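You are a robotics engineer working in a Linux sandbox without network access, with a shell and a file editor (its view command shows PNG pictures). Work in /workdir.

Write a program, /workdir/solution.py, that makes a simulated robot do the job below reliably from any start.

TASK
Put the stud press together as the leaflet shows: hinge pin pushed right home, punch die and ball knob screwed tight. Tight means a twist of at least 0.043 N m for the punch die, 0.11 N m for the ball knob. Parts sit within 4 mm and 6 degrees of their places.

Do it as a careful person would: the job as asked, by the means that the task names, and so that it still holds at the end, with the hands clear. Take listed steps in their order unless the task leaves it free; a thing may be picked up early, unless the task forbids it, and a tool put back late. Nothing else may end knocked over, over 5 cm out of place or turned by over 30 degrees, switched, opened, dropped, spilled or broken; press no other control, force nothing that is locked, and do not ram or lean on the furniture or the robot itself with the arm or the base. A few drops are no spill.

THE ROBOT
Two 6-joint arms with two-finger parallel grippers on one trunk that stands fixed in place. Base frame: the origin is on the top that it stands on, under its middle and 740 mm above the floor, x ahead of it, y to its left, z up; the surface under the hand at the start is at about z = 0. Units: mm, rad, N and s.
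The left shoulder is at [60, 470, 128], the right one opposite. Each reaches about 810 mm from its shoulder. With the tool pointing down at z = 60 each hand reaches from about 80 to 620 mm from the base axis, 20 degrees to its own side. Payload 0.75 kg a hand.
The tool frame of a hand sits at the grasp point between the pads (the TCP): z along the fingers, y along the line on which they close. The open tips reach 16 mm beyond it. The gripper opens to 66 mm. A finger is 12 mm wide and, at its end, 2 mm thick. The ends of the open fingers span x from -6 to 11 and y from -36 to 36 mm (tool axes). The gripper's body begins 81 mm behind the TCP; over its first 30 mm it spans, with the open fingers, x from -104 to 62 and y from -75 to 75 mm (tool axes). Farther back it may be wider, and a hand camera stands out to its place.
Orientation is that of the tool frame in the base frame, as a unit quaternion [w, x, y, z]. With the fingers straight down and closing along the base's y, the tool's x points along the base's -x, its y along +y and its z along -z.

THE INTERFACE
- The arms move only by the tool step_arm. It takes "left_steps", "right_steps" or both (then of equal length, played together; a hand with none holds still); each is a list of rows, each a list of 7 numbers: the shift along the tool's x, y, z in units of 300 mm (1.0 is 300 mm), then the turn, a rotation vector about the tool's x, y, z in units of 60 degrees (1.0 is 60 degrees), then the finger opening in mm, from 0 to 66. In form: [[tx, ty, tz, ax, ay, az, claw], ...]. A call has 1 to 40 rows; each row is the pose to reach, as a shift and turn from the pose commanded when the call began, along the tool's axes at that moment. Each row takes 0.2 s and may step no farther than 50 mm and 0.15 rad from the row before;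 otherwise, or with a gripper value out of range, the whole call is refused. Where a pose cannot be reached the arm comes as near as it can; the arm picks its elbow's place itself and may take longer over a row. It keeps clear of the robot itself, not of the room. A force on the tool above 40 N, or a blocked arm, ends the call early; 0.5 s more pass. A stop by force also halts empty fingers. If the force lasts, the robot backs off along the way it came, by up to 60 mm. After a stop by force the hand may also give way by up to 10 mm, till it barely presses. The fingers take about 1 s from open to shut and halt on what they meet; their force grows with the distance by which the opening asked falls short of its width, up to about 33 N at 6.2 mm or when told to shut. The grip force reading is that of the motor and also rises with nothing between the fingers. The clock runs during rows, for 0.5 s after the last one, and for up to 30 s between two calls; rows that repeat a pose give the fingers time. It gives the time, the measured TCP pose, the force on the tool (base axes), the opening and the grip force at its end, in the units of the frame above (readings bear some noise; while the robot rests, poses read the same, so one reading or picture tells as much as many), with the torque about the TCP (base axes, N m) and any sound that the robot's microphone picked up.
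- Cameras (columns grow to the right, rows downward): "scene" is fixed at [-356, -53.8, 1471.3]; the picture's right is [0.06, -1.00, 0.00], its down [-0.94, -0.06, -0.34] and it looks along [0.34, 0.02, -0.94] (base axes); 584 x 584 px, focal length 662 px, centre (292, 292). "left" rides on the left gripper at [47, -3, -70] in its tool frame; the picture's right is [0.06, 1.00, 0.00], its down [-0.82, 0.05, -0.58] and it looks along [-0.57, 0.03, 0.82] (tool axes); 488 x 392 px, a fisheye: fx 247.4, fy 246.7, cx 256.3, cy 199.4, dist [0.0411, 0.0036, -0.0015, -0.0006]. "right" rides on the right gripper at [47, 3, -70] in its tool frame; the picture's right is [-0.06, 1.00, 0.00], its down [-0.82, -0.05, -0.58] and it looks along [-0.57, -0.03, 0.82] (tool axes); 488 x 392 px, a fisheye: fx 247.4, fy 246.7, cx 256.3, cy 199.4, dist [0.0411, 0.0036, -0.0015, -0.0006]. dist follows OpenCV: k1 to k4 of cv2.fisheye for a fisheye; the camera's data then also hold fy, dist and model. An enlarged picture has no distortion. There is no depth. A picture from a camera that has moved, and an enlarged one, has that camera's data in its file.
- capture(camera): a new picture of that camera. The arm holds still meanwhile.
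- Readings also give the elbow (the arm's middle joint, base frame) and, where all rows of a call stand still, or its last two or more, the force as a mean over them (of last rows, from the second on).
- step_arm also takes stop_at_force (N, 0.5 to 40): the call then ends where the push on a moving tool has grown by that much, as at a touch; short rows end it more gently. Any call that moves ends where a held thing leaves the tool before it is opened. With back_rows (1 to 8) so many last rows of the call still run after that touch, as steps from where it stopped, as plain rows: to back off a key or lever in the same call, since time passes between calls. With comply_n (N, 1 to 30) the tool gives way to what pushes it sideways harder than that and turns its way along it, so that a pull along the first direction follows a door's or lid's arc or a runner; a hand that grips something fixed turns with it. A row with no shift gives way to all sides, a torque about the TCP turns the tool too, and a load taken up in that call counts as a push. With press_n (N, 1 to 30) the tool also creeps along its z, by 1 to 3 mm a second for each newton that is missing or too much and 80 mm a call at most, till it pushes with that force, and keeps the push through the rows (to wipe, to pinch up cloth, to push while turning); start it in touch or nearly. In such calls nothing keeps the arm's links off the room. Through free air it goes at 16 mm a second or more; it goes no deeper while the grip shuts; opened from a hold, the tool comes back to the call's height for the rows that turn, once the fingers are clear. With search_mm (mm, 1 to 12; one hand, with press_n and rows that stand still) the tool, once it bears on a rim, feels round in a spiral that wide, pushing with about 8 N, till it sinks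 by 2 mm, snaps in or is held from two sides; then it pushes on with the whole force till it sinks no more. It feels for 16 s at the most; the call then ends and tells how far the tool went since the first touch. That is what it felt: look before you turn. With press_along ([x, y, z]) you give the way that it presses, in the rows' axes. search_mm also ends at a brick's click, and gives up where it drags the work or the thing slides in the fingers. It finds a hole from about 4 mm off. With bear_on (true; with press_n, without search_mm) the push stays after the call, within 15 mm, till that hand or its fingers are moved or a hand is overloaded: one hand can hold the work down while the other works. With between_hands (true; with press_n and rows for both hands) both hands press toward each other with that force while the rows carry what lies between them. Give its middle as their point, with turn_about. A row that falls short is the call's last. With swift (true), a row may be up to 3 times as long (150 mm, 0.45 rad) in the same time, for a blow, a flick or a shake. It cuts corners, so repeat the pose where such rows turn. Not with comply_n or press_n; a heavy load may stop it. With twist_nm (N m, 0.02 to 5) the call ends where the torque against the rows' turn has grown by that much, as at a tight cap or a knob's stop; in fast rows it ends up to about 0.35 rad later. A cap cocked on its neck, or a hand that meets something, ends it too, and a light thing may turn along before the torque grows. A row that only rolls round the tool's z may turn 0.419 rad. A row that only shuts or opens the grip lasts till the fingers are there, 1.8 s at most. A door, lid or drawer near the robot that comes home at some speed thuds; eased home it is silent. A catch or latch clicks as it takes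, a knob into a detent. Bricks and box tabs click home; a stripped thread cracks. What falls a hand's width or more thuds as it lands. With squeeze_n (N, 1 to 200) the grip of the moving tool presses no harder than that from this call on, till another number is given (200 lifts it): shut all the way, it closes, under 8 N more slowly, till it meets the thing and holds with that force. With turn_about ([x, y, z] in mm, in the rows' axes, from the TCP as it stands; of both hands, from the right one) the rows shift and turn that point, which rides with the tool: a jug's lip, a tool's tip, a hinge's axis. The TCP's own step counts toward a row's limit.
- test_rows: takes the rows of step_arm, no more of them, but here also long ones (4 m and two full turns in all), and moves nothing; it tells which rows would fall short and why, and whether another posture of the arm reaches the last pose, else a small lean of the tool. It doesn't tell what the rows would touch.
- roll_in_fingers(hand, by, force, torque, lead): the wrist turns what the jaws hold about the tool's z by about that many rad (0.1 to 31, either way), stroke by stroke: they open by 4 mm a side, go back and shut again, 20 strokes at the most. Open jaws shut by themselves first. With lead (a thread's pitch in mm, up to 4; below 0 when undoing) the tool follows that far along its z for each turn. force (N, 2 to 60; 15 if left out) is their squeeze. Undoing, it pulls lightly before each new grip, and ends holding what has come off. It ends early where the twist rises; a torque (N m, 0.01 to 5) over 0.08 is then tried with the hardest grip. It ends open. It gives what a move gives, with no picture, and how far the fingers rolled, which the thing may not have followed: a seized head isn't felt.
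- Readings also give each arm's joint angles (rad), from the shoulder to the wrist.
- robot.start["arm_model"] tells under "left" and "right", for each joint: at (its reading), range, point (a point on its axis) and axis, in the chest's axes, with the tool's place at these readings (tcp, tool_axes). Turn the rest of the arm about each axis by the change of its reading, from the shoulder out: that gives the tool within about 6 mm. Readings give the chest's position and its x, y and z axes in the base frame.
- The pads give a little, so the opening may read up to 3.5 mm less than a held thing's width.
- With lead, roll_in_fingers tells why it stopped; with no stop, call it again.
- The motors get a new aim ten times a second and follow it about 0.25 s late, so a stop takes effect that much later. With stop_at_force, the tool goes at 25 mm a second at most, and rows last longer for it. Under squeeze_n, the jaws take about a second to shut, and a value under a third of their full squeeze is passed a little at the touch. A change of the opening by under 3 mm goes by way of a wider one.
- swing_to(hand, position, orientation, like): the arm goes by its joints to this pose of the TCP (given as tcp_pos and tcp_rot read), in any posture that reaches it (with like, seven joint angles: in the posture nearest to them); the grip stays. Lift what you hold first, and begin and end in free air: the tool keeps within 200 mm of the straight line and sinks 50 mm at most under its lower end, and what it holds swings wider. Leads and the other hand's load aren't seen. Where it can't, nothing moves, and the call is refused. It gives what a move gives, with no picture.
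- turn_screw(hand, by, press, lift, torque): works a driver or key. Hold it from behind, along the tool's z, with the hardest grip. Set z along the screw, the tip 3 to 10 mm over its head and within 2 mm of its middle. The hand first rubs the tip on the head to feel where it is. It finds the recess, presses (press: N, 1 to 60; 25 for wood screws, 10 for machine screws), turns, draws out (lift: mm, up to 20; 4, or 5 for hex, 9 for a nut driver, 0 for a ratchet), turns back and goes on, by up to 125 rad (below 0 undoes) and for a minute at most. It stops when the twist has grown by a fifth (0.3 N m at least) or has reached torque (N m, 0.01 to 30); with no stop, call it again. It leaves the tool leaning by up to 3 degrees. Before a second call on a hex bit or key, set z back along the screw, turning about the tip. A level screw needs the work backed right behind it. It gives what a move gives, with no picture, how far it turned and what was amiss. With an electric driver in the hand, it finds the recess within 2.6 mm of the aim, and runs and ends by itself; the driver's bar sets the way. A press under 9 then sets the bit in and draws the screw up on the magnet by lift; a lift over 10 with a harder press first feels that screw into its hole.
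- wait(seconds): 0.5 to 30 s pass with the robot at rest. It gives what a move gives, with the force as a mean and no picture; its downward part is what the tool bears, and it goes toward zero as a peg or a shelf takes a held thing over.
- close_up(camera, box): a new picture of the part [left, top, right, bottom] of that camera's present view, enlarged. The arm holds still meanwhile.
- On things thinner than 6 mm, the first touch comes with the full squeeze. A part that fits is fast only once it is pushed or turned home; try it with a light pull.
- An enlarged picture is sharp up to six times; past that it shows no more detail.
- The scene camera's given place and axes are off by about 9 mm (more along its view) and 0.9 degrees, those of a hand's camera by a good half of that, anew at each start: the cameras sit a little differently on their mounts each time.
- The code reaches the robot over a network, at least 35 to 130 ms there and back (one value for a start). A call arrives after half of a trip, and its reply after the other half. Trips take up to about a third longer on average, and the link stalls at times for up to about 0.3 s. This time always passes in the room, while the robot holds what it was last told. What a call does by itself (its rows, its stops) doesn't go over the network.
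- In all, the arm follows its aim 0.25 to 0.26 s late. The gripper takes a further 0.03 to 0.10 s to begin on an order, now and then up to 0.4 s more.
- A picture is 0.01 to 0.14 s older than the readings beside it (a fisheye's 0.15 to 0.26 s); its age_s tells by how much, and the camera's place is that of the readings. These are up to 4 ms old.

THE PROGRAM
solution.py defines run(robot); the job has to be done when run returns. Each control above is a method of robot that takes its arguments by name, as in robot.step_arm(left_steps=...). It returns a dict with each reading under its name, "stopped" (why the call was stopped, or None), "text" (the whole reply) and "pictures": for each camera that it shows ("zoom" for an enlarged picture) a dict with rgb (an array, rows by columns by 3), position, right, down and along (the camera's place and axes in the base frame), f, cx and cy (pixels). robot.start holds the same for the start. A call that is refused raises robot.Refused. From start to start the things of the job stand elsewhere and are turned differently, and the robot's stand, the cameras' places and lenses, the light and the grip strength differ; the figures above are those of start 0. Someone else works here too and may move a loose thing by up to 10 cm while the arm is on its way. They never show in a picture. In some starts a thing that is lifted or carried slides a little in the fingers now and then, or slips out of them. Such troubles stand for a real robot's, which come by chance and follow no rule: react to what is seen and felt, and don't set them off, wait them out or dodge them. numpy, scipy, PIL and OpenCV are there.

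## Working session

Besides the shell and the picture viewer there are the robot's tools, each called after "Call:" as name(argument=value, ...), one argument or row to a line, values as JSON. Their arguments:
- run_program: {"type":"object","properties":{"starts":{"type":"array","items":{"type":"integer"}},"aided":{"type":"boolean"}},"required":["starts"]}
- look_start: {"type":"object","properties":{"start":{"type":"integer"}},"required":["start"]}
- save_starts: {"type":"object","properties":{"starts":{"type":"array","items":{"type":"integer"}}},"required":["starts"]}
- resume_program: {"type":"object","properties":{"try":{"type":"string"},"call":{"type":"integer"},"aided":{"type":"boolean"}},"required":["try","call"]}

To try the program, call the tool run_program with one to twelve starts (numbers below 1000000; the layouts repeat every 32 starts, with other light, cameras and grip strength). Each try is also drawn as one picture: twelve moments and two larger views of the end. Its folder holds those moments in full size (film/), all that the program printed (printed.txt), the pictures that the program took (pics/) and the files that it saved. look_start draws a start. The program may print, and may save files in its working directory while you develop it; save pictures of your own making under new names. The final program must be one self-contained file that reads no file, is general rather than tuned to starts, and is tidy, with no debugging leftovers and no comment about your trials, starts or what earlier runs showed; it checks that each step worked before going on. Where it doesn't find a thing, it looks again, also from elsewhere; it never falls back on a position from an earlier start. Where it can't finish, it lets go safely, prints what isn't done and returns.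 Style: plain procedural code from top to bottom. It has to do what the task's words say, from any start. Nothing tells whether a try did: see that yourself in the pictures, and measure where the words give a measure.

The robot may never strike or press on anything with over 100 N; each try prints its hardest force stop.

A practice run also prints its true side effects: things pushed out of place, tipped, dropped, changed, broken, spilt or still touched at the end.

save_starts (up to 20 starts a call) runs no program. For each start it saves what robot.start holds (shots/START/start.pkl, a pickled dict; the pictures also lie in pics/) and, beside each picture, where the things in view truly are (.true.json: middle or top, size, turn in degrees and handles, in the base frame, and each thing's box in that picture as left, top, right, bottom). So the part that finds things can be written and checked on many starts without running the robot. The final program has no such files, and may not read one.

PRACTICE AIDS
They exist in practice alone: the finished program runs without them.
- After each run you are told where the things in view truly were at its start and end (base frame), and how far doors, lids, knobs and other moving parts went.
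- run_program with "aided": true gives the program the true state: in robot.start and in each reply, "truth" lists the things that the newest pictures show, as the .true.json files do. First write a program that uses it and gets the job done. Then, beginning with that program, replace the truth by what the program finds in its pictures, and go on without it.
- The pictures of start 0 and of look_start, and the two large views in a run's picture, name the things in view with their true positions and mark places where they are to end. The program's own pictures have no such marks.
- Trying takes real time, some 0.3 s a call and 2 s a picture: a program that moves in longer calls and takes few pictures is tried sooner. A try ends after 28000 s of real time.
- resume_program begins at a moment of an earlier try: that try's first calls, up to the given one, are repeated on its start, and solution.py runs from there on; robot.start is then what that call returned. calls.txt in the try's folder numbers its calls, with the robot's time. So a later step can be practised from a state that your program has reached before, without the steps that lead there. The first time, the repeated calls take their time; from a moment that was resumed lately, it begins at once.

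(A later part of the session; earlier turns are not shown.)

```bash
cd /workdir && wc -l src/*.py dev/*.py && cat src/a_math.py src/b_arm.py
```

```text
  107 src/a_math.py
  105 src/b_arm.py
  136 src/c_shape.py
  137 src/d_image.py
  118 src/e_things.py
  188 src/f_motion.py
  234 src/g_sight.py
   46 src/i_hold.py
    4 dev/build.py
   19 dev/core.py
   26 dev/exp1.py
   21 dev/exp2.py
   20 dev/exp3.py
   41 dev/fit1.py
   38 dev/fit2.py
   49 dev/fr.py
    7 dev/fr2.py
   43 dev/framefit.py
   74 dev/harness.py
   54 dev/leaf.py
   98 dev/lib0.py
   12 dev/mont.py
   31 dev/rect0.py
   14 dev/t1.py
   29 dev/tools.py
   20 dev/vis0.py
 1671 total
"""Puts the stud press together: cup die, spring, ram, punch die, lever, hinge pin, ball knob.

Lengths are in mm, angles in rad, poses are 4 x 4 matrices in the base frame.
"""
from types import SimpleNamespace

import cv2
import numpy as np
from scipy.spatial.transform import Rotation

HANDS = ("left", "right")
EX, EY, EZ = np.eye(3)
DEG = np.pi / 180


# ---------------------------------------------------------------- poses

def unit(v):
    v = np.asarray(v, float)
    return v / np.maximum(np.linalg.norm(v, axis=-1, keepdims=True), 1e-12)


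def norm(v):
    return np.linalg.norm(v, axis=-1)


def wrap(angle):
    return (angle + np.pi) % (2 * np.pi) - np.pi


def heading(angle):
    return np.stack([np.cos(angle), np.sin(angle), 0 * np.asarray(angle, float)], -1)


def azimuth(v):
    return np.arctan2(v[..., 1], v[..., 0])


def rotation(vector):
    return cv2.Rodrigues(np.array(vector, float))[0]


def rotvec(R):
    return Rotation.from_matrix(R[..., :3, :3]).as_rotvec()


def pose(R=np.eye(3), p=(0, 0, 0)):
    T = np.zeros(np.broadcast_shapes(np.shape(R)[:-2], np.shape(p)[:-1]) + (4, 4))
    T[..., :3, :3], T[..., :3, 3], T[..., 3, 3] = R, p, 1
    return T


def shift(x, y, z):
    return pose(p=np.stack(np.broadcast_arrays(x, y, z), -1))


def turn(axis, angle):
    """The turn, or an array of turns, about a unit axis through the origin."""
    K, angle = np.cross(np.eye(3), axis), np.asarray(angle, float)[..., None, None]
    return pose(np.eye(3) + np.sin(angle) * K + (1 - np.cos(angle)) * (K @ K))


def standing(x, y, z=0.0, yaw=0.0):
    return shift(x, y, z) @ turn(EZ, yaw)


def aimed(z, x, p=(0, 0, 0)):
    """The pose at p with this z axis, and its x axis as near to x as can be."""
    z = unit(z)
    y = unit(np.cross(z, x))
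    return pose(np.stack(np.broadcast_arrays(np.cross(y, z), y, z), -1), p)


def inv(T):
    R = np.swapaxes(T[..., :3, :3], -1, -2)
    return pose(R, -(R @ T[..., :3, 3:])[..., 0])


def apply(T, points):
    """The points, given in the axes of T (or of each T), in the outer axes."""
    moved = np.asarray(points, float) @ np.swapaxes(T[..., :3, :3], -1, -2)
    return moved + (T[..., None, :3, 3] if T.ndim > 2 and np.ndim(points) > 1 else T[..., :3, 3])


def nudge(T, d):
    """T shifted by d[:3] and turned by d[3:] about its own origin, in the outer axes."""
    return pose(rotation(d[3:]) @ T[:3, :3], T[:3, 3] + d[:3])


def offset(A, B):
    """The nudge that takes pose A to pose B."""
    return np.concatenate([B[..., :3, 3] - A[..., :3, 3], rotvec(B @ inv(A))], -1)


def between(A, B, share):
    return nudge(A, offset(A, B) * share)


def angle_between(a, b):
    return np.arccos(np.clip(np.dot(unit(a), unit(b)), -1, 1))


def carry(arm):
    """Maps a nudge at one point to the nudge of a point that lies this far from it."""
    M = np.eye(6)
    M[:3, 3:] = np.cross(np.eye(3), arm).T
    return M


# ---------------------------------------------------------------- the arms and their errors

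SHOULDER = {"left": np.array([60.0, 470.0, 128.0]), "right": np.array([60.0, -470.0, 128.0])}
JOINT_SIGN = {"left": np.array([-1, 1, 1, -1, 1, -1.0]), "right": np.ones(6)}
UPPER_ARM, FOREARM, HAND_LENGTH, CRANK = 305.9, 299.9, 199.8, 0.1961
JOINT_LOW = np.array([-2.4, -1.7, 0.55, -2.95, 0.2, -2.95])
JOINT_HIGH = np.array([2.4, 1.15, 2.95, 2.95, 2.12, 2.95])

# From shoulder to TCP: (turns or slides, axis, joint, fixed value, how far off it may be).
CHAIN = [(0, 0, None, 0, 1.0), (0, 1, None, 0, 1.0), (0, 2, None, 0, 1.0),
         (1, 0, None, 0, 0.003), (1, 1, None, 0, 0.003), (1, 2, 0, 0, 0.03),
         (1, 0, None, 0, 0.002), (1, 1, 1, CRANK, 0.02), (0, 2, None, UPPER_ARM, 1.0),
         (1, 0, None, 0, 0.002), (1, 1, 2, -CRANK, 0.02), (0, 2, None, FOREARM, 1.0),
         (1, 2, 3, 0, 0.05), (1, 0, None, 0, 0.002), (1, 1, 4, 0, 0.04),
         (1, 0, None, 0, 0.002), (1, 2, 5, 0, 0.05), (0, 2, None, HAND_LENGTH, 0.3)]
JOINT_LINKS = [i for i, link in enumerate(CHAIN) if link[2] is not None]
MOUNT_DOUBT = [5.0] * 3 + [0.008] * 3
ARM_DOUBT = np.array([link[4] for link in CHAIN] + MOUNT_DOUBT)


def chain_pose(hand, q, errors):
    """The TCP at motor angles q, and its nudge for a unit of each error."""
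    R, p = np.eye(3), SHOULDER[hand]
    axes, points = [], []
    for (turns, axis, joint, value, _), error in zip(CHAIN, errors):
        value = value + error + (0 if joint is None else q[joint])
        axes.append(R[:, axis])
        points.append(p)
        if turns:
            R = R @ rotation(np.eye(3)[axis] * value)
        else:
            p = p + R[:, axis] * value
    axes = np.array(axes)
    turning = np.array([[link[0]] for link in CHAIN])
    moves = np.where(turning, np.cross(axes, p - np.array(points)), axes)
    return pose(R, p), np.hstack([moves, axes * turning]).T


def arm_points(hand, q):
    """Elbow, wrist and TCP pose of the ideal arm, for one posture or an array of them."""
    q = np.moveaxis(q, -1, 0)
    T = turn(EZ, q[0])
    elbow = SHOULDER[hand] + (T @ turn(EY, q[1] + CRANK))[..., :3, 2] * UPPER_ARM
    T = T @ turn(EY, q[1] + q[2])
    wrist = elbow + T[..., :3, 2] * FOREARM
    T = T @ turn(EZ, q[3]) @ turn(EY, q[4]) @ turn(EZ, q[5])
    return elbow, wrist, pose(T[..., :3, :3], wrist + T[..., :3, 2] * HAND_LENGTH)


def ideal_pose(hand, q):
    return arm_points(hand, q)[2]


def ideal_joints(hand, T):
    """The ideal arm's angles for T, with the elbow up; a straight arm where T is too far."""
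    d = T[..., :3, 3] - HAND_LENGTH * T[..., :3, 2] - SHOULDER[hand]
    far = np.clip(norm(d), 30, UPPER_ARM + FOREARM - 0.01)
    rise = np.arctan2(norm(d[..., :2]), d[..., 2])
    upper = rise - np.arccos((UPPER_ARM ** 2 + far ** 2 - FOREARM ** 2) / (2 * UPPER_ARM * far))
    fore = rise + np.arccos((FOREARM ** 2 + far ** 2 - UPPER_ARM ** 2) / (2 * FOREARM * far))
    M = turn(EY, -fore) @ turn(EZ, -azimuth(d)) @ T
    return np.stack([azimuth(d), upper - CRANK, fore - upper + CRANK,
                     np.arctan2(M[..., 1, 2], M[..., 0, 2]), np.arccos(np.clip(M[..., 2, 2], -1, 1)),
                     np.arctan2(M[..., 2, 1], -M[..., 2, 0])], -1)


def joint_room(hand, q):
    """How far each posture is from the ends of the joints' ranges and from above the shoulder."""
    wrist = arm_points(hand, q)[1] - SHOULDER[hand]
    out = np.sum(wrist * heading(q[..., 0]), -1)
    return np.minimum(np.minimum(q - JOINT_LOW, JOINT_HIGH - q).min(-1), (out - 110) / 300)


arms = {hand: SimpleNamespace(errors=np.zeros(len(ARM_DOUBT)), play=np.zeros(6), opening=66.0, held=None,
                              greens=[]) for hand in HANDS}


def tool_pose(hand, q=None):
    """Where the TCP truly is, by what is known of the arm's errors."""
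    return chain_pose(hand, arms[hand].q if q is None else q, arms[hand].errors)[0]


def rough_joints(hand, T):
    """Motor angles for T, or an array of poses, to about a millimetre."""
    return ideal_joints(hand, T) - arms[hand].errors[JOINT_LINKS]


def exact_joints(hand, T):
    q = rough_joints(hand, T)
    for _ in range(2):
        reached, rates = chain_pose(hand, q, arms[hand].errors)
        q = q + np.clip(np.linalg.lstsq(rates[:, JOINT_LINKS], offset(reached, T), rcond=1e-6)[0], -0.1, 0.1)
    return q


def motor_angles(hand, reply):
    """The motor angles that agree best with the rounded readings of joints and TCP."""
    q = np.delete(reply[hand + "_joint angles"], 2) * JOINT_SIGN[hand]
    read = pose(Rotation.from_quat(np.roll(reply[hand + "_tcp_rot"], -1)).as_matrix(), reply[hand + "_tcp_pos"])
    reached, rates = chain_pose(hand, q, np.zeros(len(CHAIN)))
    weight = 1 / np.array([0.1] * 3 + [6e-4] * 3 + [3e-4] * 6)
    A, b = np.vstack([rates[:, JOINT_LINKS], np.eye(6)]), np.append(offset(reached, read), np.zeros(6))
    return q + np.linalg.lstsq(A * weight[:, None], b * weight, rcond=None)[0]
```

```bash
cd /workdir && cat src/c_shape.py src/d_image.py src/e_things.py
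```

```text
# ---------------------------------------------------------------- shapes

def arc(x, y, radius, start=0.0, end=360.0, step=10.0):
    angles = np.linspace(start, end, max(2, int(round(abs(end - start) / step)) + 1)) * DEG
    points = np.stack([x + radius * np.cos(angles), y + radius * np.sin(angles)], 1)
    return points[:-1] if end - start == 360 else points


def prism(outline, low, high, T=np.eye(4), bevel=0.0):
    """An outline in the xy plane of T, drawn out along its z; `bevel` rounds its edges."""
    corners = np.vstack(outline).astype(float)
    ahead = np.roll(corners, -1, 0)
    if np.sum(corners[:, 0] * ahead[:, 1] - corners[:, 1] * ahead[:, 0]) < 0:
        corners = corners[::-1]
    along = unit(np.roll(corners, -1, 0) - corners)
    out = np.stack([along[:, 1], -along[:, 0]], 1)
    before = np.roll(out, 1, 0)
    corners = corners - bevel * (out + before) / (1 + np.sum(out * before, 1))[:, None]
    box = np.array([[*corners.min(0) - bevel, low], [*corners.max(0) + bevel, high]])
    return dict(corners=corners, out=out, low=low + bevel, high=high - bevel, T=T, bevel=bevel, box=box)


def rod(radius, low, high, T=np.eye(4), bevel=0.0):
    return dict(prism([arc(0, 0, radius * 1.0013)], low, high, T, bevel), radius=radius - bevel)


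def block(low, high, T=np.eye(4), bevel=0.0):
    outline = [(low[0], low[1]), (high[0], low[1]), (high[0], high[1]), (low[0], high[1])]
    return dict(prism(outline, low[2], high[2], T, bevel), square=True)


def shape(solids, spacing, **traits):
    """Solids together with points on their edges: place, direction, both faces' normals, bevel."""
    rows = []
    for solid in solids:
        a, out = solid["corners"], np.pad(solid["out"], ((0, 0), (0, 1)))
        low, high, edges = solid["low"], solid["high"], []
        for i in range(len(a)):
            b = a[(i + 1) % len(a)]
            edges.append(([*a[i], low], [*b, low], out[i], -EZ))
            edges.append(([*a[i], high], [*b, high], out[i], EZ))
            if np.cross(out[i - 1], out[i])[2] > 0:
                edges.append(([*a[i], low], [*a[i], high], out[i - 1], out[i]))
        R = solid["T"][:3, :3]
        for start, end, one, other in edges:
            start, end = apply(solid["T"], [start, end])
            count = max(1, int(round(norm(end - start) / spacing)))
            rows += [[*(start + (end - start) * (k + 0.5) / count), *unit(end - start),
                      *R @ one, *R @ other, solid["bevel"]] for k in range(count)]
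    return dict(solids=solids, edges=np.array(rows), **traits)


def ray_hits(solids, eye, targets, reach=1e6):
    """Which lines from the eye to the targets (at 1) meet a solid before `reach`."""
    hit = np.zeros(len(targets), bool)
    for solid in solids:
        back = inv(solid["T"])
        o = apply(back, eye)
        d = apply(back, targets) - o
        rate = np.where(np.abs(d[:, 2]) < 1e-9, 1e-9, d[:, 2])
        ends = np.stack([solid["low"] - o[2], solid["high"] - o[2]])[:, None] / rate
        first, last = np.maximum(ends.min(0), 0), np.minimum(ends.max(0), reach)
        i = np.flatnonzero((first < last) & ~hit)
        d, first, last = d[i, :2], first[i], last[i]
        if "radius" in solid:
            t = np.clip(-(d @ o[:2]) / (np.sum(d * d, 1) + 1e-12), first, last)
            hit[i] = norm(o[:2] + t[:, None] * d) < solid["radius"]
            continue
        a = solid["corners"] - o[:2]
        side = d[:, :1] * a[:, 1] - d[:, 1:] * a[:, 0]
        depth = d @ a.T / (np.sum(d * d, 1)[:, None] + 1e-12)
        side2, depth2 = np.roll(side, -1, 1), np.roll(depth, -1, 1)
        crosses = (side > 0) != (side2 > 0)
        t = depth + (depth2 - depth) * side / np.where(crosses, side - side2, 1)
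        earlier = np.sum(crosses & (t < first[:, None]), 1)
        hit[i] = (earlier % 2 == 1) | (np.sum(crosses & (t < last[:, None]), 1) > earlier)
    return hit


def contour(model, eye, inner=False):
    """Points of the model's outline as seen from the eye, their direction and outward normal.

    With `inner`, also its creases and the outlines that lie in front of its other parts.
    """
    edges = model["edges"]
    sight = eye - edges[:, :3]
    one, other = np.sum(edges[:, 6:9] * sight, 1) > 0, np.sum(edges[:, 9:12] * sight, 1) > 0
    rim = one != other
    keep = rim | (inner & one & other & (np.sum(edges[:, 6:9] * edges[:, 9:12], 1) < 0.5))
    edges, sight, rim = edges[keep], sight[keep], rim[keep]
    middle = unit(edges[:, 6:9] + edges[:, 9:12])
    out = unit(np.cross(edges[:, 3:6], sight))
    out *= np.where(np.sum(out * middle, 1) < 0, -1, 1)[:, None]
    lift = np.where(rim[:, None], out, middle)
    points = edges[:, :3] + lift * edges[:, 12:]
    free = ~ray_hits(model["solids"], eye, points + 0.4 * lift, 1.0 if inner else 1e6)
    if not inner:
        free &= ~ray_hits(model["solids"], eye, points + 2.0 * lift)
    return points[free], edges[free, 3:6], out[free]


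def placed(solids, T):
    return [dict(solid, T=T @ solid["T"]) for solid in solids]


def distance_to(solids, points, far=1e3):
    """Each point's distance from the nearest solid, up to `far`; negative inside."""
    best = np.full(len(points), float(far))
    for solid in solids:
        low, high = solid["box"]
        middle = apply(solid["T"], (low + high) / 2)
        extent = np.abs(solid["T"][:3, :3]) @ (high - low) / 2 + far
        i = np.flatnonzero(np.abs(points[:, 2] - middle[2]) < extent[2])
        i = i[np.all(np.abs(points[i, :2] - middle[:2]) < extent[:2], 1)]
        if not len(i):
            continue
        p = apply(inv(solid["T"]), points[i])
        if "radius" in solid:
            side = norm(p[:, :2]) - solid["radius"]
        elif "square" in solid:
            over = np.abs(p[:, :2] - (low + high)[:2] / 2) - (high - low)[:2] / 2 + solid["bevel"]
            side = norm(np.maximum(over, 0)) + np.minimum(over.max(1), 0)
        else:
            a = solid["corners"]
            run, d = np.roll(a, -1, 0) - a, p[:, None, :2] - a
            t = np.clip(np.sum(d * run, 2) / np.sum(run * run, 1), 0, 1)
            side = norm(d - t[..., None] * run).min(1)
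            crosses = (d[..., 1] < 0) != (d[..., 1] < run[:, 1])
            left = (run[:, 0] * d[..., 1] - run[:, 1] * d[..., 0]) * run[:, 1] > 0
            side = np.where(np.sum(crosses & left, 1) % 2, -side, side)
        cap = np.maximum(solid["low"] - p[:, 2], p[:, 2] - solid["high"])
        gap = np.hypot(np.maximum(side, 0), np.maximum(cap, 0)) + np.minimum(np.maximum(side, cap), 0)
        best[i] = np.minimum(best[i], gap - solid["bevel"])
    return best


# ---------------------------------------------------------------- pictures

TABLE_GREEN = np.array([79.0, 100.0, 82.0])


def project(view, X):
    """Array coordinates of points given in the camera's axes."""
    lens = view["lens"]
    if lens.get("model") == "fisheye":
        r = np.hypot(X[..., 0], X[..., 1]) + 1e-9
        t, k = np.arctan2(r, X[..., 2]), lens["dist"]
        s = t * (1 + t ** 2 * (k[0] + t ** 2 * (k[1] + t ** 2 * (k[2] + t ** 2 * k[3])))) / r
        s = np.where(t < 1.35, s, 1e3)
    else:
        s = 1 / np.maximum(X[..., 2], 1e-3)
    return np.stack([lens["cx"] - 0.5 + lens["f"] * s * X[..., 0],
                     lens["cy"] - 0.5 + lens.get("fy", lens["f"]) * s * X[..., 1]], -1)


def pixel_rays(view, uv):
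    """Directions, in the camera's axes, of array coordinates."""
    lens, uv = view["lens"], np.asarray(uv, float)
    x = (uv[..., 0] + 0.5 - lens["cx"]) / lens["f"]
    y = (uv[..., 1] + 0.5 - lens["cy"]) / lens.get("fy", lens["f"])
    if lens.get("model") != "fisheye":
        return unit(np.stack([x, y, np.ones_like(x)], -1))
    bent, k = np.hypot(x, y) + 1e-12, lens["dist"]
    t = bent
    for _ in range(6):
        t = bent / (1 + t ** 2 * (k[0] + t ** 2 * (k[1] + t ** 2 * (k[2] + t ** 2 * k[3]))))
    return np.stack([x / bent * np.sin(t), y / bent * np.sin(t), np.cos(t)], -1)


def in_picture(view, uv, margin=3):
    rows, columns = view["rgb"].shape[:2]
    inside = np.all((uv > margin) & (uv < [columns - 1 - margin, rows - 1 - margin]), -1)
    if view["lens"].get("model") == "fisheye":
        inside &= norm(uv - [view["lens"]["cx"], view["lens"]["cy"]]) < 262 - margin
    return inside


def sample(image, uv):
    flat = np.clip(uv, -9, 9999).reshape(-1, 2).astype(np.float32)
    padded = np.pad(flat, ((0, -len(flat) % 1024 + 1024), (0, 0))).reshape(-1, 1024, 2)
    values = cv2.remap(image, padded, None, cv2.INTER_LINEAR, borderMode=cv2.BORDER_REPLICATE)
    return values.reshape(-1, *image.shape[2:])[:len(flat)].reshape(uv.shape[:-1] + image.shape[2:])


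def ramp(x, low, high):
    return np.clip((x - low) / (high - low), 0, 1)


def balanced(rgb, greens):
    """The picture without its camera's colour cast; `greens` collects how that camera shows the table."""
    rgb = cv2.GaussianBlur(np.asarray(rgb, np.float32), (0, 0), 0.6)
    c = rgb[::3, ::3].reshape(-1, 3)
    c = c[(c[:, 1] > 1.08 * np.maximum(c[:, 0], c[:, 2])) & (c[:, 1] > 35)]
    if len(c) > 1500:
        greens.append(np.median(c, 0))
    return rgb * np.float32(TABLE_GREEN / np.median(greens or [TABLE_GREEN], 0))


def blue(c):
    r, g, b = np.moveaxis(c, -1, 0)
    return ramp((b - r) / (b + r + 20), 0.04, 0.17) * ramp((b - g) / (b + g + 20), -0.025, 0.055)


def find_edges(view, uv, normal, reach, tint):
    """Looks along each normal for an edge: its distance in pixels and how sure it is.

    With a tint, the edge must lead from that colour to another; else any contrast will do.
    """
    steps = np.arange(-reach - 3, reach + 3.1, 0.5)
    along = np.stack([-normal[:, 1], normal[:, 0]], 1)[:, None]
    line = uv[:, None] + steps[:, None] * normal[:, None]
    sides = [sample(view["rgb"], line + k * along) for k in (-1.2, 0, 1.2)]
    colour = sum(sides) / 3
    slope = norm(colour[:, 7:-5] - colour[:, 5:-7])
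    askew = norm(sides[0] - sides[2])[:, 6:-6] / 2.4
    level = colour.mean(2)[:, 6:-6] + 30
    score = ramp(slope / level, 0.015, 0.2) * ramp(askew / (slope + 1e-3), 0.9, 0.4)
    if tint:
        share = tint(colour)
        score = np.sqrt(score) * np.maximum(share[:, 2:-10] - share[:, 10:-2], 0)
    peak = (slope >= np.roll(slope, 1, 1)) & (slope > np.roll(slope, -1, 1))
    peak[:, [0, -1]] = False
    score = score * peak * in_picture(view, line[:, 6:-6])
    steps, rows = steps[6:-6], np.arange(len(uv))
    strength = slope / (slope.max(1, keepdims=True) + 1e-6)
    best = np.argmax(score * (0.5 + strength) * np.exp(-0.7 * (steps / reach) ** 2), 1).clip(1, len(steps) - 2)
    a, b, c = slope[rows, best - 1], slope[rows, best], slope[rows, best + 1]
    return steps[best] + 0.25 * np.clip((a - c) / np.minimum(a - 2 * b + c, -1e-6), -1, 1), score[rows, best]


def edge_terms(view, camera, model, T, reach, screens=()):
    """How the model at T misses the picture's edges: pixels, their rate per nudge of T, sureness."""
    eye = camera[:3, 3]
    points, along, out = contour(model, apply(inv(T), eye), model.get("inner", False))
    points, along, out = apply(T, points), along @ T[:3, :3].T, out @ T[:3, :3].T
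    back = inv(camera)
    uv = project(view, apply(back, points))
    keep = in_picture(view, uv) & ~ray_hits(screens, eye, points, 0.99)
    points, along, out, uv = points[keep], along[keep], out[keep], uv[keep]
    if not len(points):
        return np.zeros(0), np.zeros((0, 6)), np.zeros(0), uv
    run = project(view, apply(back, points + 0.1 * along)) - uv
    step = (project(view, apply(back, points + 0.1 * out)) - uv) / 0.1
    normal = unit(np.stack([-run[:, 1], run[:, 0]], 1))
    gain = np.sum(normal * step, 1)
    normal *= np.sign(gain)[:, None]
    miss, sure = find_edges(view, uv, normal, reach, model.get("tint"))
    rate = np.abs(gain)[:, None] * np.hstack([out, np.cross(points - T[:3, 3], out)])
    return miss, rate, sure, uv + normal * miss[:, None]


def fit_edges(views, cameras, model, T, doubt, reaches, screens=None):
    """Moves the model from T, a guess with the covariance `doubt`, onto the edges in the views.

    Returns the pose, the information that the edges gave and the share of the outline found.
    """
    guess, belief = T, np.linalg.inv(doubt)
    for reach in reaches:
        terms = [edge_terms(view, camera, model, T, reach, screens[i] if screens else ())
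                 for i, (view, camera) in enumerate(zip(views, cameras))]
        miss, rate, sure = (np.concatenate([t[k] for t in terms]) for k in range(3))
        noise, step = max(0.5, reach / 6), np.zeros(6)
        crowd = min(1.0, 40 / max(1, sure.sum()))
        for width in (2.5, 1.5, 1.0, 1.0):
            left = miss - rate @ step
            weight = crowd * sure / (1 + (left / (noise * width)) ** 2) ** 1.5 / noise ** 2
            gained = (rate * weight[:, None]).T @ rate
            step = np.linalg.solve(gained + belief, rate.T @ (weight * miss) + belief @ offset(T, guess))
        T = nudge(T, step)
    found = (sure > 0.15) & (np.abs(miss - rate @ step) < 1.2)
    return T, gained, found.sum() / max(len(miss), 12)


# ---------------------------------------------------------------- the things and the room

# The frame's axes: x to its front, y to its left, z up the ram's axis from the table.
SIDEWAYS = aimed(-EY, EX)
ANVIL_TOP, HEAD_BOTTOM, HEAD_TOP = 32.0, 98.0, 148.0
HINGE = np.array([-53.7, 0.0, 196.5])
FRAME_MIDDLE = shift(-35, 0, 0)
CHEEK = [(-38, 146), arc(HINGE[0], HINGE[2], 12.6, 3, 177, 15), (-69.4, 146)]
FRAME = [prism([arc(37, 34, 18, 0, 90, 15), arc(-107, 34, 18, 90, 180, 15), arc(-107, -34, 18, 180, 270, 15),
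                arc(37, -34, 18, 270, 360, 15)], 0, 13.6, bevel=2),
         prism([(-119.2, 10), (-48.7, 10), (-72, 34), (-74, 42), arc(-58, 90.3, 16, 180, 100, 20), (-16.3, 112.2),
                (-16.3, 147.6), arc(-81, 117.6, 30, 90, 175, 17)], -15.1, 15.1, SIDEWAYS, 1),
         rod(18.8, HEAD_BOTTOM, HEAD_TOP, bevel=0.6),
         prism(CHEEK, 5.5, 15.8, SIDEWAYS, 0.5), prism(CHEEK, -15.8, -5.5, SIDEWAYS, 0.5)]
ANVIL = rod(16, 13, ANVIL_TOP)

MODELS = {
    "frame": shape(FRAME, 4, tint=blue),
    "cup": shape([rod(5, 0, 15), rod(11, 15, 29, bevel=1)], 2),
    "spring": shape([rod(11.2, 0, 30, bevel=1)], 2),
    "ram": shape([rod(8, 0, 91), rod(13.5, 91, 96)], 2),
    "punch": shape([rod(7.5, 0, 22), rod(3, 22, 30)], 1.5),
    "pin": shape([rod(4, 0, 36), rod(8, 36, 56)], 1.5),
    "knob": shape([rod(16.5, -16.5, 16.5, bevel=16)], 2),
    "lever": shape([prism([(-10, -10), (77, -10), (192, 51), (185, 64), (72, 11), (-10, 11)], -5, 5)], 3),
    "die tray": shape([block((-112, -80, 0), (112, 80, 6)), block((-112, -80, 0), (-107, 80, 18)),
                       block((107, -80, 0), (112, 80, 18)), block((-112, -80, 0), (112, -75, 18)),
                       block((-112, 75, 0), (112, 80, 18)), block((-35, -60, 6), (80, 60, 46))], 5),
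    "lever tray": shape([block((-140, -95, 0), (140, 95, 18))], 5),
    "leaflet": shape([prism([(0, 0), (193, 0), (147, 267), (140, 267)], -212, 212, SIDEWAYS)], 20),
}

TABLE = [block((-900, -1200, -300), (1200, 1200, 0))]
ROOM = [block((-900, 600, 0), (1200, 1200, 1500)), block((660, -1200, 0), (1200, 1200, 1500)),
        rod(48, 0, 75), rod(27, 0, 1500)]
ROOM += [rod(radius, 0, height, standing(*SHOULDER[hand][:2])) for hand in HANDS
         for radius, height in ((112, 25), (70, 170))]

# Until they are found, these things count as filling all the room that they may take.
UNSEEN = {"frame": [block((40, -150, 0), (350, 170, 215))], "die tray": [block((-100, 0, 0), (350, 420, 105))],
          "lever tray": [block((-100, -400, 0), (350, 0, 45))],
          "leaflet": [prism([(285, 0), (600, 0), (600, 270), (430, 270)], -360, 360, SIDEWAYS)]}

world = {}


def obstacles(skip=()):
    """The solids of the room and of all things whose place is known."""
    solids = ROOM + ([] if "table" in skip else TABLE) + [solid for name in UNSEEN.keys() - world.keys() for solid in UNSEEN[name]]
    for name, T in world.items():
        if name not in skip:
            solids = solids + placed(MODELS[name]["solids"] + [ANVIL] * (name == "frame"), T)
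    return solids


def hand_limbs(opening):
    """The hand as tapered rods in the tool's axes: two ends and two radii each."""
    limbs = [((x, -62, -80), (x, 62, -80), 15, 15) for x in (-8, 8)]
    limbs += [((0, -42, -108), (0, 42, -108), 27, 27), ((0, 0, -125), (0, 0, -200), 36, 42),
              ((25, 0, -89), (51, 0, -87), 7, 14), ((-42, 0, -128), (-84, 0, -122), 18, 31)]
    for side in (-1, 1):
        tip, root = side * (opening / 2 + 1.2), side * (opening / 2 + 17)
        limbs += [((4 * x, tip, 14), (17 * x, root, -55), 2, 10) for x in (-1, 0, 1)]
    return limbs


def hand_balls(opening):
    balls = []
    for a, b, ra, rb in hand_limbs(opening):
        count = int(norm(np.subtract(a, b)) / (0.6 * (ra + rb))) + 2
        balls.append(np.linspace((*a, ra), (*b, rb), count))
    return np.vstack(balls)


def limb_solid(a, b, radius):
    T = aimed(np.subtract(b, a), (0.3, 0.5, 0.7), a)
    return rod(radius, -radius, norm(np.subtract(b, a)) + radius, T, radius - 0.1)


def arm_solids(hand):
    """The arm where it stands, with what it holds."""
    arm = arms[hand]
    elbow, wrist, T = arm_points(hand, arm.q + arm.errors[JOINT_LINKS])
    solids = [limb_solid(a, b, (ra + 2 * rb) / 3) for a, b, ra, rb in hand_limbs(arm.gap)]
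    if arm.held:
        solids += placed(MODELS[arm.held]["solids"], arm.grip)
    return placed(solids, T) + [limb_solid(SHOULDER[hand], elbow, 42), limb_solid(elbow, wrist, 42)]


def other(hand):
    return HANDS[1 - HANDS.index(hand)]


def surroundings(hand, skip=()):
    return obstacles(skip) + ([] if other(hand) in skip else arm_solids(other(hand)))


def clearance(hand, q, solids, opening=None, load=None):
    """How far the arm keeps from the solids in each posture, up to 30 mm.

    `load` is the name of a held thing and its pose in the tool's axes.
    """
    elbow, wrist, T = arm_points(hand, np.atleast_2d(q) + arms[hand].errors[JOINT_LINKS])
    balls = hand_balls(arms[hand].opening if opening is None else opening)
    if load:
        rim = MODELS[load[0]]["edges"][:, :3]
        balls = np.vstack([balls, np.pad(apply(load[1], rim[::len(rim) // 60 + 1]), ((0, 0), (0, 1)))])
    share = np.linspace(0, 1, 8)[:, None]
    links = [elbow[:, None] + (wrist - elbow)[:, None] * share,
             elbow[:, None] + (SHOULDER[hand] - elbow)[:, None] * share[1:4]]
    points = np.concatenate([apply(T, balls[:, :3])] + links, 1)
    radii = np.append(balls[:, 3], [42.0] * 11)
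    gaps = np.zeros(points.shape[:2])
    for group, far in ((radii <= 10, 40), (radii > 10, 72)):
        gaps[:, group] = distance_to(solids, points[:, group].reshape(-1, 3), far).reshape(len(T), -1)
    return np.minimum((gaps - radii).min(1), 30)
```

```bash
cd /workdir && cat src/f_motion.py src/i_hold.py
```

```text
# ---------------------------------------------------------------- moving

class Setback(Exception):
    """A step did not work out."""


# Half the width of the band within which friction holds each joint, a little understated.
BAND = np.array([4.5, 5.5, 6.5, 3.0, 2.5, 3.5]) * 1e-3
link = SimpleNamespace(robot=None, dice=np.random.default_rng(0))


def take_readings(reply):
    for hand, arm in arms.items():
        arm.q = motor_angles(hand, reply)
        arm.gap, arm.squeeze = reply[hand + "_finger_gap"], reply[hand + "_finger_force"]
        arm.force, arm.torque = np.array(reply[hand + "_contact_force"]), np.array(reply[hand + "_torque"])
    return reply


def rows_between(start, poses, opening):
    steps = inv(start) @ poses
    return np.column_stack([steps[:, :3, 3] / 300, rotvec(steps) / (60 * DEG), [opening] * len(steps)]).tolist()


def drive(hand, path, opening=None, rest=0, lean=False, **options):
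    """Leads the motors through the postures of `path`, one a row, taking up each joint's friction.

    The path counts from where the arm stands; with `lean`, from where it was last sent,
    so that a push on something stays on.
    """
    arm = arms[hand]
    arm.opening = float(np.clip(arm.opening if opening is None else opening, 0, 66))
    arm.goal = arm.goal if lean else arm.q
    path = list(path) or [arm.goal]
    path += path[-1:] * rest
    for first in range(0, len(path), 40):
        aims, plays, before = [arm.goal + arm.play * BAND], [], arm.goal
        for q in path[first:first + 40]:
            plays.append(np.clip((plays or [arm.play])[-1] + (q - before) / 5e-4, -1, 1))
            aims.append(q + plays[-1] * BAND)
            before = q
        poses = ideal_pose(hand, np.array(aims))
        rows = rows_between(poses[0], poses[1:], arm.opening)
        reply = take_readings(link.robot.step_arm(**{hand + "_steps": rows}, **options))
        arm.goal, arm.play = before, plays[-1]
        if reply["stopped"]:
            arm.goal, arm.play = arm.q, np.zeros(6)
            break
    return reply


def paced(hand, corners, pace=1.0):
    """Rows along straight lines in joint space that start and end gently."""
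    fine = np.vstack([corners[:1]] + [np.linspace(a, b, 41)[1:] for a, b in zip(corners, corners[1:])])
    poses = ideal_pose(hand, fine)
    steps = offset(poses[:-1], poses[1:])
    cost = np.max([norm(steps[:, :3]) / 38, norm(steps[:, 3:]) / 0.115, np.abs(np.diff(fine, axis=0)).max(1) / 0.17], 0)
    done = np.append(0, np.cumsum(cost / pace + 1e-9))
    count = int(done[-1] + 2.2)
    speed = np.minimum(np.minimum(np.arange(count) + 1, count - np.arange(count)) / 2.5, 1)
    marks = np.cumsum(speed) / speed.sum() * done[-1]
    return np.stack([np.interp(marks, done, column) for column in fine.T], 1)


def find_route(hand, start, end, solids):
    """Corners of a way through joint space that keeps clear of the solids, or None."""
    arm = arms[hand]
    load = (arm.held, arm.grip) if arm.held else None
    room = min(joint_room(hand, start), 0) - 0.03
    ends = clearance(hand, [start, end], solids, load=load)
    scale = np.array([600, 600, 500, 220, 220, 110])

    def free(a, b):
        q = np.linspace(a, b, int(norm((b - a) * scale) / 16) + 2)
        need = np.min([np.full(len(q), 22), ends[0] - 1.5 + 0.08 * norm((q - start) * scale),
                       ends[1] - 1.5 + 0.08 * norm((q - end) * scale)], 0)
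        return np.all(joint_room(hand, q) > room) and np.all(clearance(hand, q, solids, load=load) > need)

    if free(start, end):
        return [start, end]
    trees = [[[start]], [[end]]]
    for count in range(500):
        grown, facing = trees[count % 2], trees[1 - count % 2]
        base = grown[link.dice.integers(len(grown))]
        raised = ideal_pose(hand, base[-1])
        if count % 6 < 4:
            raised[:3, 3] += link.dice.normal((0, 0, 60), 40) - raised[:3, 2] * link.dice.uniform(0, 70)
            q = ideal_joints(hand, raised)
        else:
            q = base[-1] + (link.dice.uniform(JOINT_LOW, JOINT_HIGH) - base[-1]) * link.dice.uniform(0.1, 0.5)
        if free(base[-1], q):
            grown.append(base + [q])
            for branch in sorted(facing, key=lambda way: norm((way[-1] - q) * scale))[:2]:
                if free(q, branch[-1]):
                    route = grown[-1] + branch[::-1]
                    route = route[::-1] if count % 2 else route
                    for i in range(len(route) - 2, 0, -1):
                        if free(route[i - 1], route[i + 1]):
                            del route[i]
                    return route
    return None


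def follow_route(hand, route, opening=None, rest=0):
    reply = drive(hand, paced(hand, np.array(route)), opening, rest)
    if reply["stopped"]:
        raise Setback(f"the {hand} arm was stopped on its way: {reply['stopped']}")


def travel(hand, target, skip=(), **options):
    """Goes to a pose through free air."""
    route = find_route(hand, arms[hand].q, exact_joints(hand, target), surroundings(hand, skip))
    if route is None:
        raise Setback(f"the {hand} arm has no free way")
    follow_route(hand, route, **options)


def line(hand, start, end, step, pivot=np.eye(4)):
    """Postures in which a point of the tool goes straight from one pose to another."""
    a, b = start @ pivot, end @ pivot
    d = offset(a, b)
    count = int(max(norm(d[:3]) / step, norm(d[3:]) / min(0.1, step / 150))) + 1
    return [exact_joints(hand, between(a, b, (k + 1) / count) @ inv(pivot)) for k in range(count)]


def slide(hand, target, step=10.0, lean=False, pivot=np.eye(4), **options):
    """Goes straight to a pose, by so many mm a row."""
    start = tool_pose(hand, arms[hand].goal if lean else None)
    return drive(hand, line(hand, start, target, step, pivot), lean=lean, **options)


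def settle(hand, target, within=0.8, tries=6, weights=(1, 1, 1)):
    """Corrects the arm until the TCP rests at the target, leaving alone the joints that are right."""
    arm = arms[hand]
    aim = exact_joints(hand, target)
    for _ in range(tries):
        reached, rates = chain_pose(hand, arm.q, arm.errors)
        miss = offset(reached, target)
        if norm(miss[:3] * weights) < within and norm(miss[3:]) < 0.012 * max(within, 1):
            return True
        rates = rates[:, JOINT_LINKS] * np.append(weights, [60] * 3)[:, None]
        moving = np.abs(aim - arm.q) * norm(rates.T) > np.array([2.0, 2.0, 1.6, 0, 0, 0]) * within
        step = np.zeros(6)
        step[moving] = np.linalg.lstsq(rates[:, moving], rates @ (aim - arm.q), rcond=0.05)[0]
        step[np.abs(step) * norm(rates.T) < 0.3 * within] = 0
        drive(hand, np.linspace(arm.q, arm.q + np.clip(step, -0.06, 0.06), 3)[1:])
    return norm(offset(tool_pose(hand), target)[:3] * weights) < within


def set_fingers(hand, opening, lean=False, **options):
    return drive(hand, [], opening, rest=2, lean=lean, **options)


def moved(T, x=0.0, y=0.0, z=0.0):
    """T shifted along the base's axes."""
    return shift(x, y, z) @ T


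def back(T, distance):
    """T drawn back along its own z."""
    return T @ shift(0, 0, -distance)


def posture_cost(hand, q):
    """Grows toward the ends of the joints' ranges, a straight wrist and a stretched arm."""
    room = joint_room(hand, q)
    cost = 12 * ramp(room, 0.35, 0) ** 2 + 6 * ramp(q[..., 4], 0.7, 0.2) + 4 * ramp(q[..., 2], 1.2, 0.5)
    return np.where(room > 0, cost + 0.4 * np.abs(q[..., 3]) + 0.2 * np.abs(q[..., 5]), np.inf)


def rate_poses(hand, poses, solids, opening=None, load=None, want=15.0, need=2.0):
    """The cost of each row of poses that the arm has to pass in turn; infinite where it cannot."""
    q = rough_joints(hand, poses)
    cost = posture_cost(hand, q).max(1)
    cost[np.abs(np.diff(q, axis=1)).max((1, 2), initial=0) > 1.5] = np.inf
    gap = np.full(len(q), 30.0)
    for k in range(q.shape[1]):
        i = np.flatnonzero(np.isfinite(cost) & (gap > need))
        if len(i):
            gap[i] = np.minimum(gap[i], clearance(hand, q[i, k], solids, opening, load))
    return np.where(gap > need, cost + 20 * ramp(gap, want, need) ** 2, np.inf)


def park(hand):
    side = np.sign(SHOULDER[hand][1])
    travel(hand, aimed(-EZ, -heading(-0.5 * side), (270, 360 * side, 300)))


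# ---------------------------------------------------------------- taking and holding

SPINS = turn(EZ, np.arange(0, 360, 10) * DEG)


def round_grasps(height, leans, short):
    """Tool poses in a round part's axes: at that height on its axis, leaning from it by each angle.

    A lean above 0 has the camera on the upper side. The TCP stays `short` mm before the axis.
    """
    return shift(0, 0, height) @ turn(EY, np.pi + np.asarray(leans) * DEG) @ shift(0, 0, -short)


def choose_grasp(hand, name, grasps, opening, width, place, ways=(0,), skip=(), spins=SPINS):
    """The tool pose in which to take a part, so that it can also be brought to its place.

    `place` is where the part has to go, from each of the `ways` (mm along its axis).
    """
    solids, later = surroundings(hand, [name]), obstacles([name, *skip])
    best, best_cost = None, np.inf
    for grasp in grasps:
        tools = world[name] @ spins @ grasp
        cost = rate_poses(hand, np.stack([tools, back(tools, 20), back(tools, 45)], 1), solids, opening, want=8, need=0.5)
        if cost.min() < best_cost:
            tools_there = place @ spins[:, None] @ shift(0, 0, np.array(ways)) @ grasp
            cost += rate_poses(hand, tools_there, later, width + 8, want=8, need=0.5).min()
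        if cost.min() < best_cost:
            best, best_cost = tools[cost.argmin()], cost.min()
    return best, best_cost


def take(hand, name, tool, opening, **options):
    """Closes the fingers on a part at this tool pose."""
    arm = arms[hand]
    travel(hand, back(tool, 45), opening=opening)
    settle(hand, back(tool, 45), 2.5, 2)
    slide(hand, back(tool, 8), 10)
    settle(hand, back(tool, 8), 1.2, 3)
    slide(hand, tool, 4)
    settle(hand, tool, 1.0, 3)
    before = tool_pose(hand)
    drive(hand, [], 0, rest=1, **options)
    arm.held, arm.grip = name, inv(before) @ world.pop(name)
    arm.grip[1, 3] = 0
```

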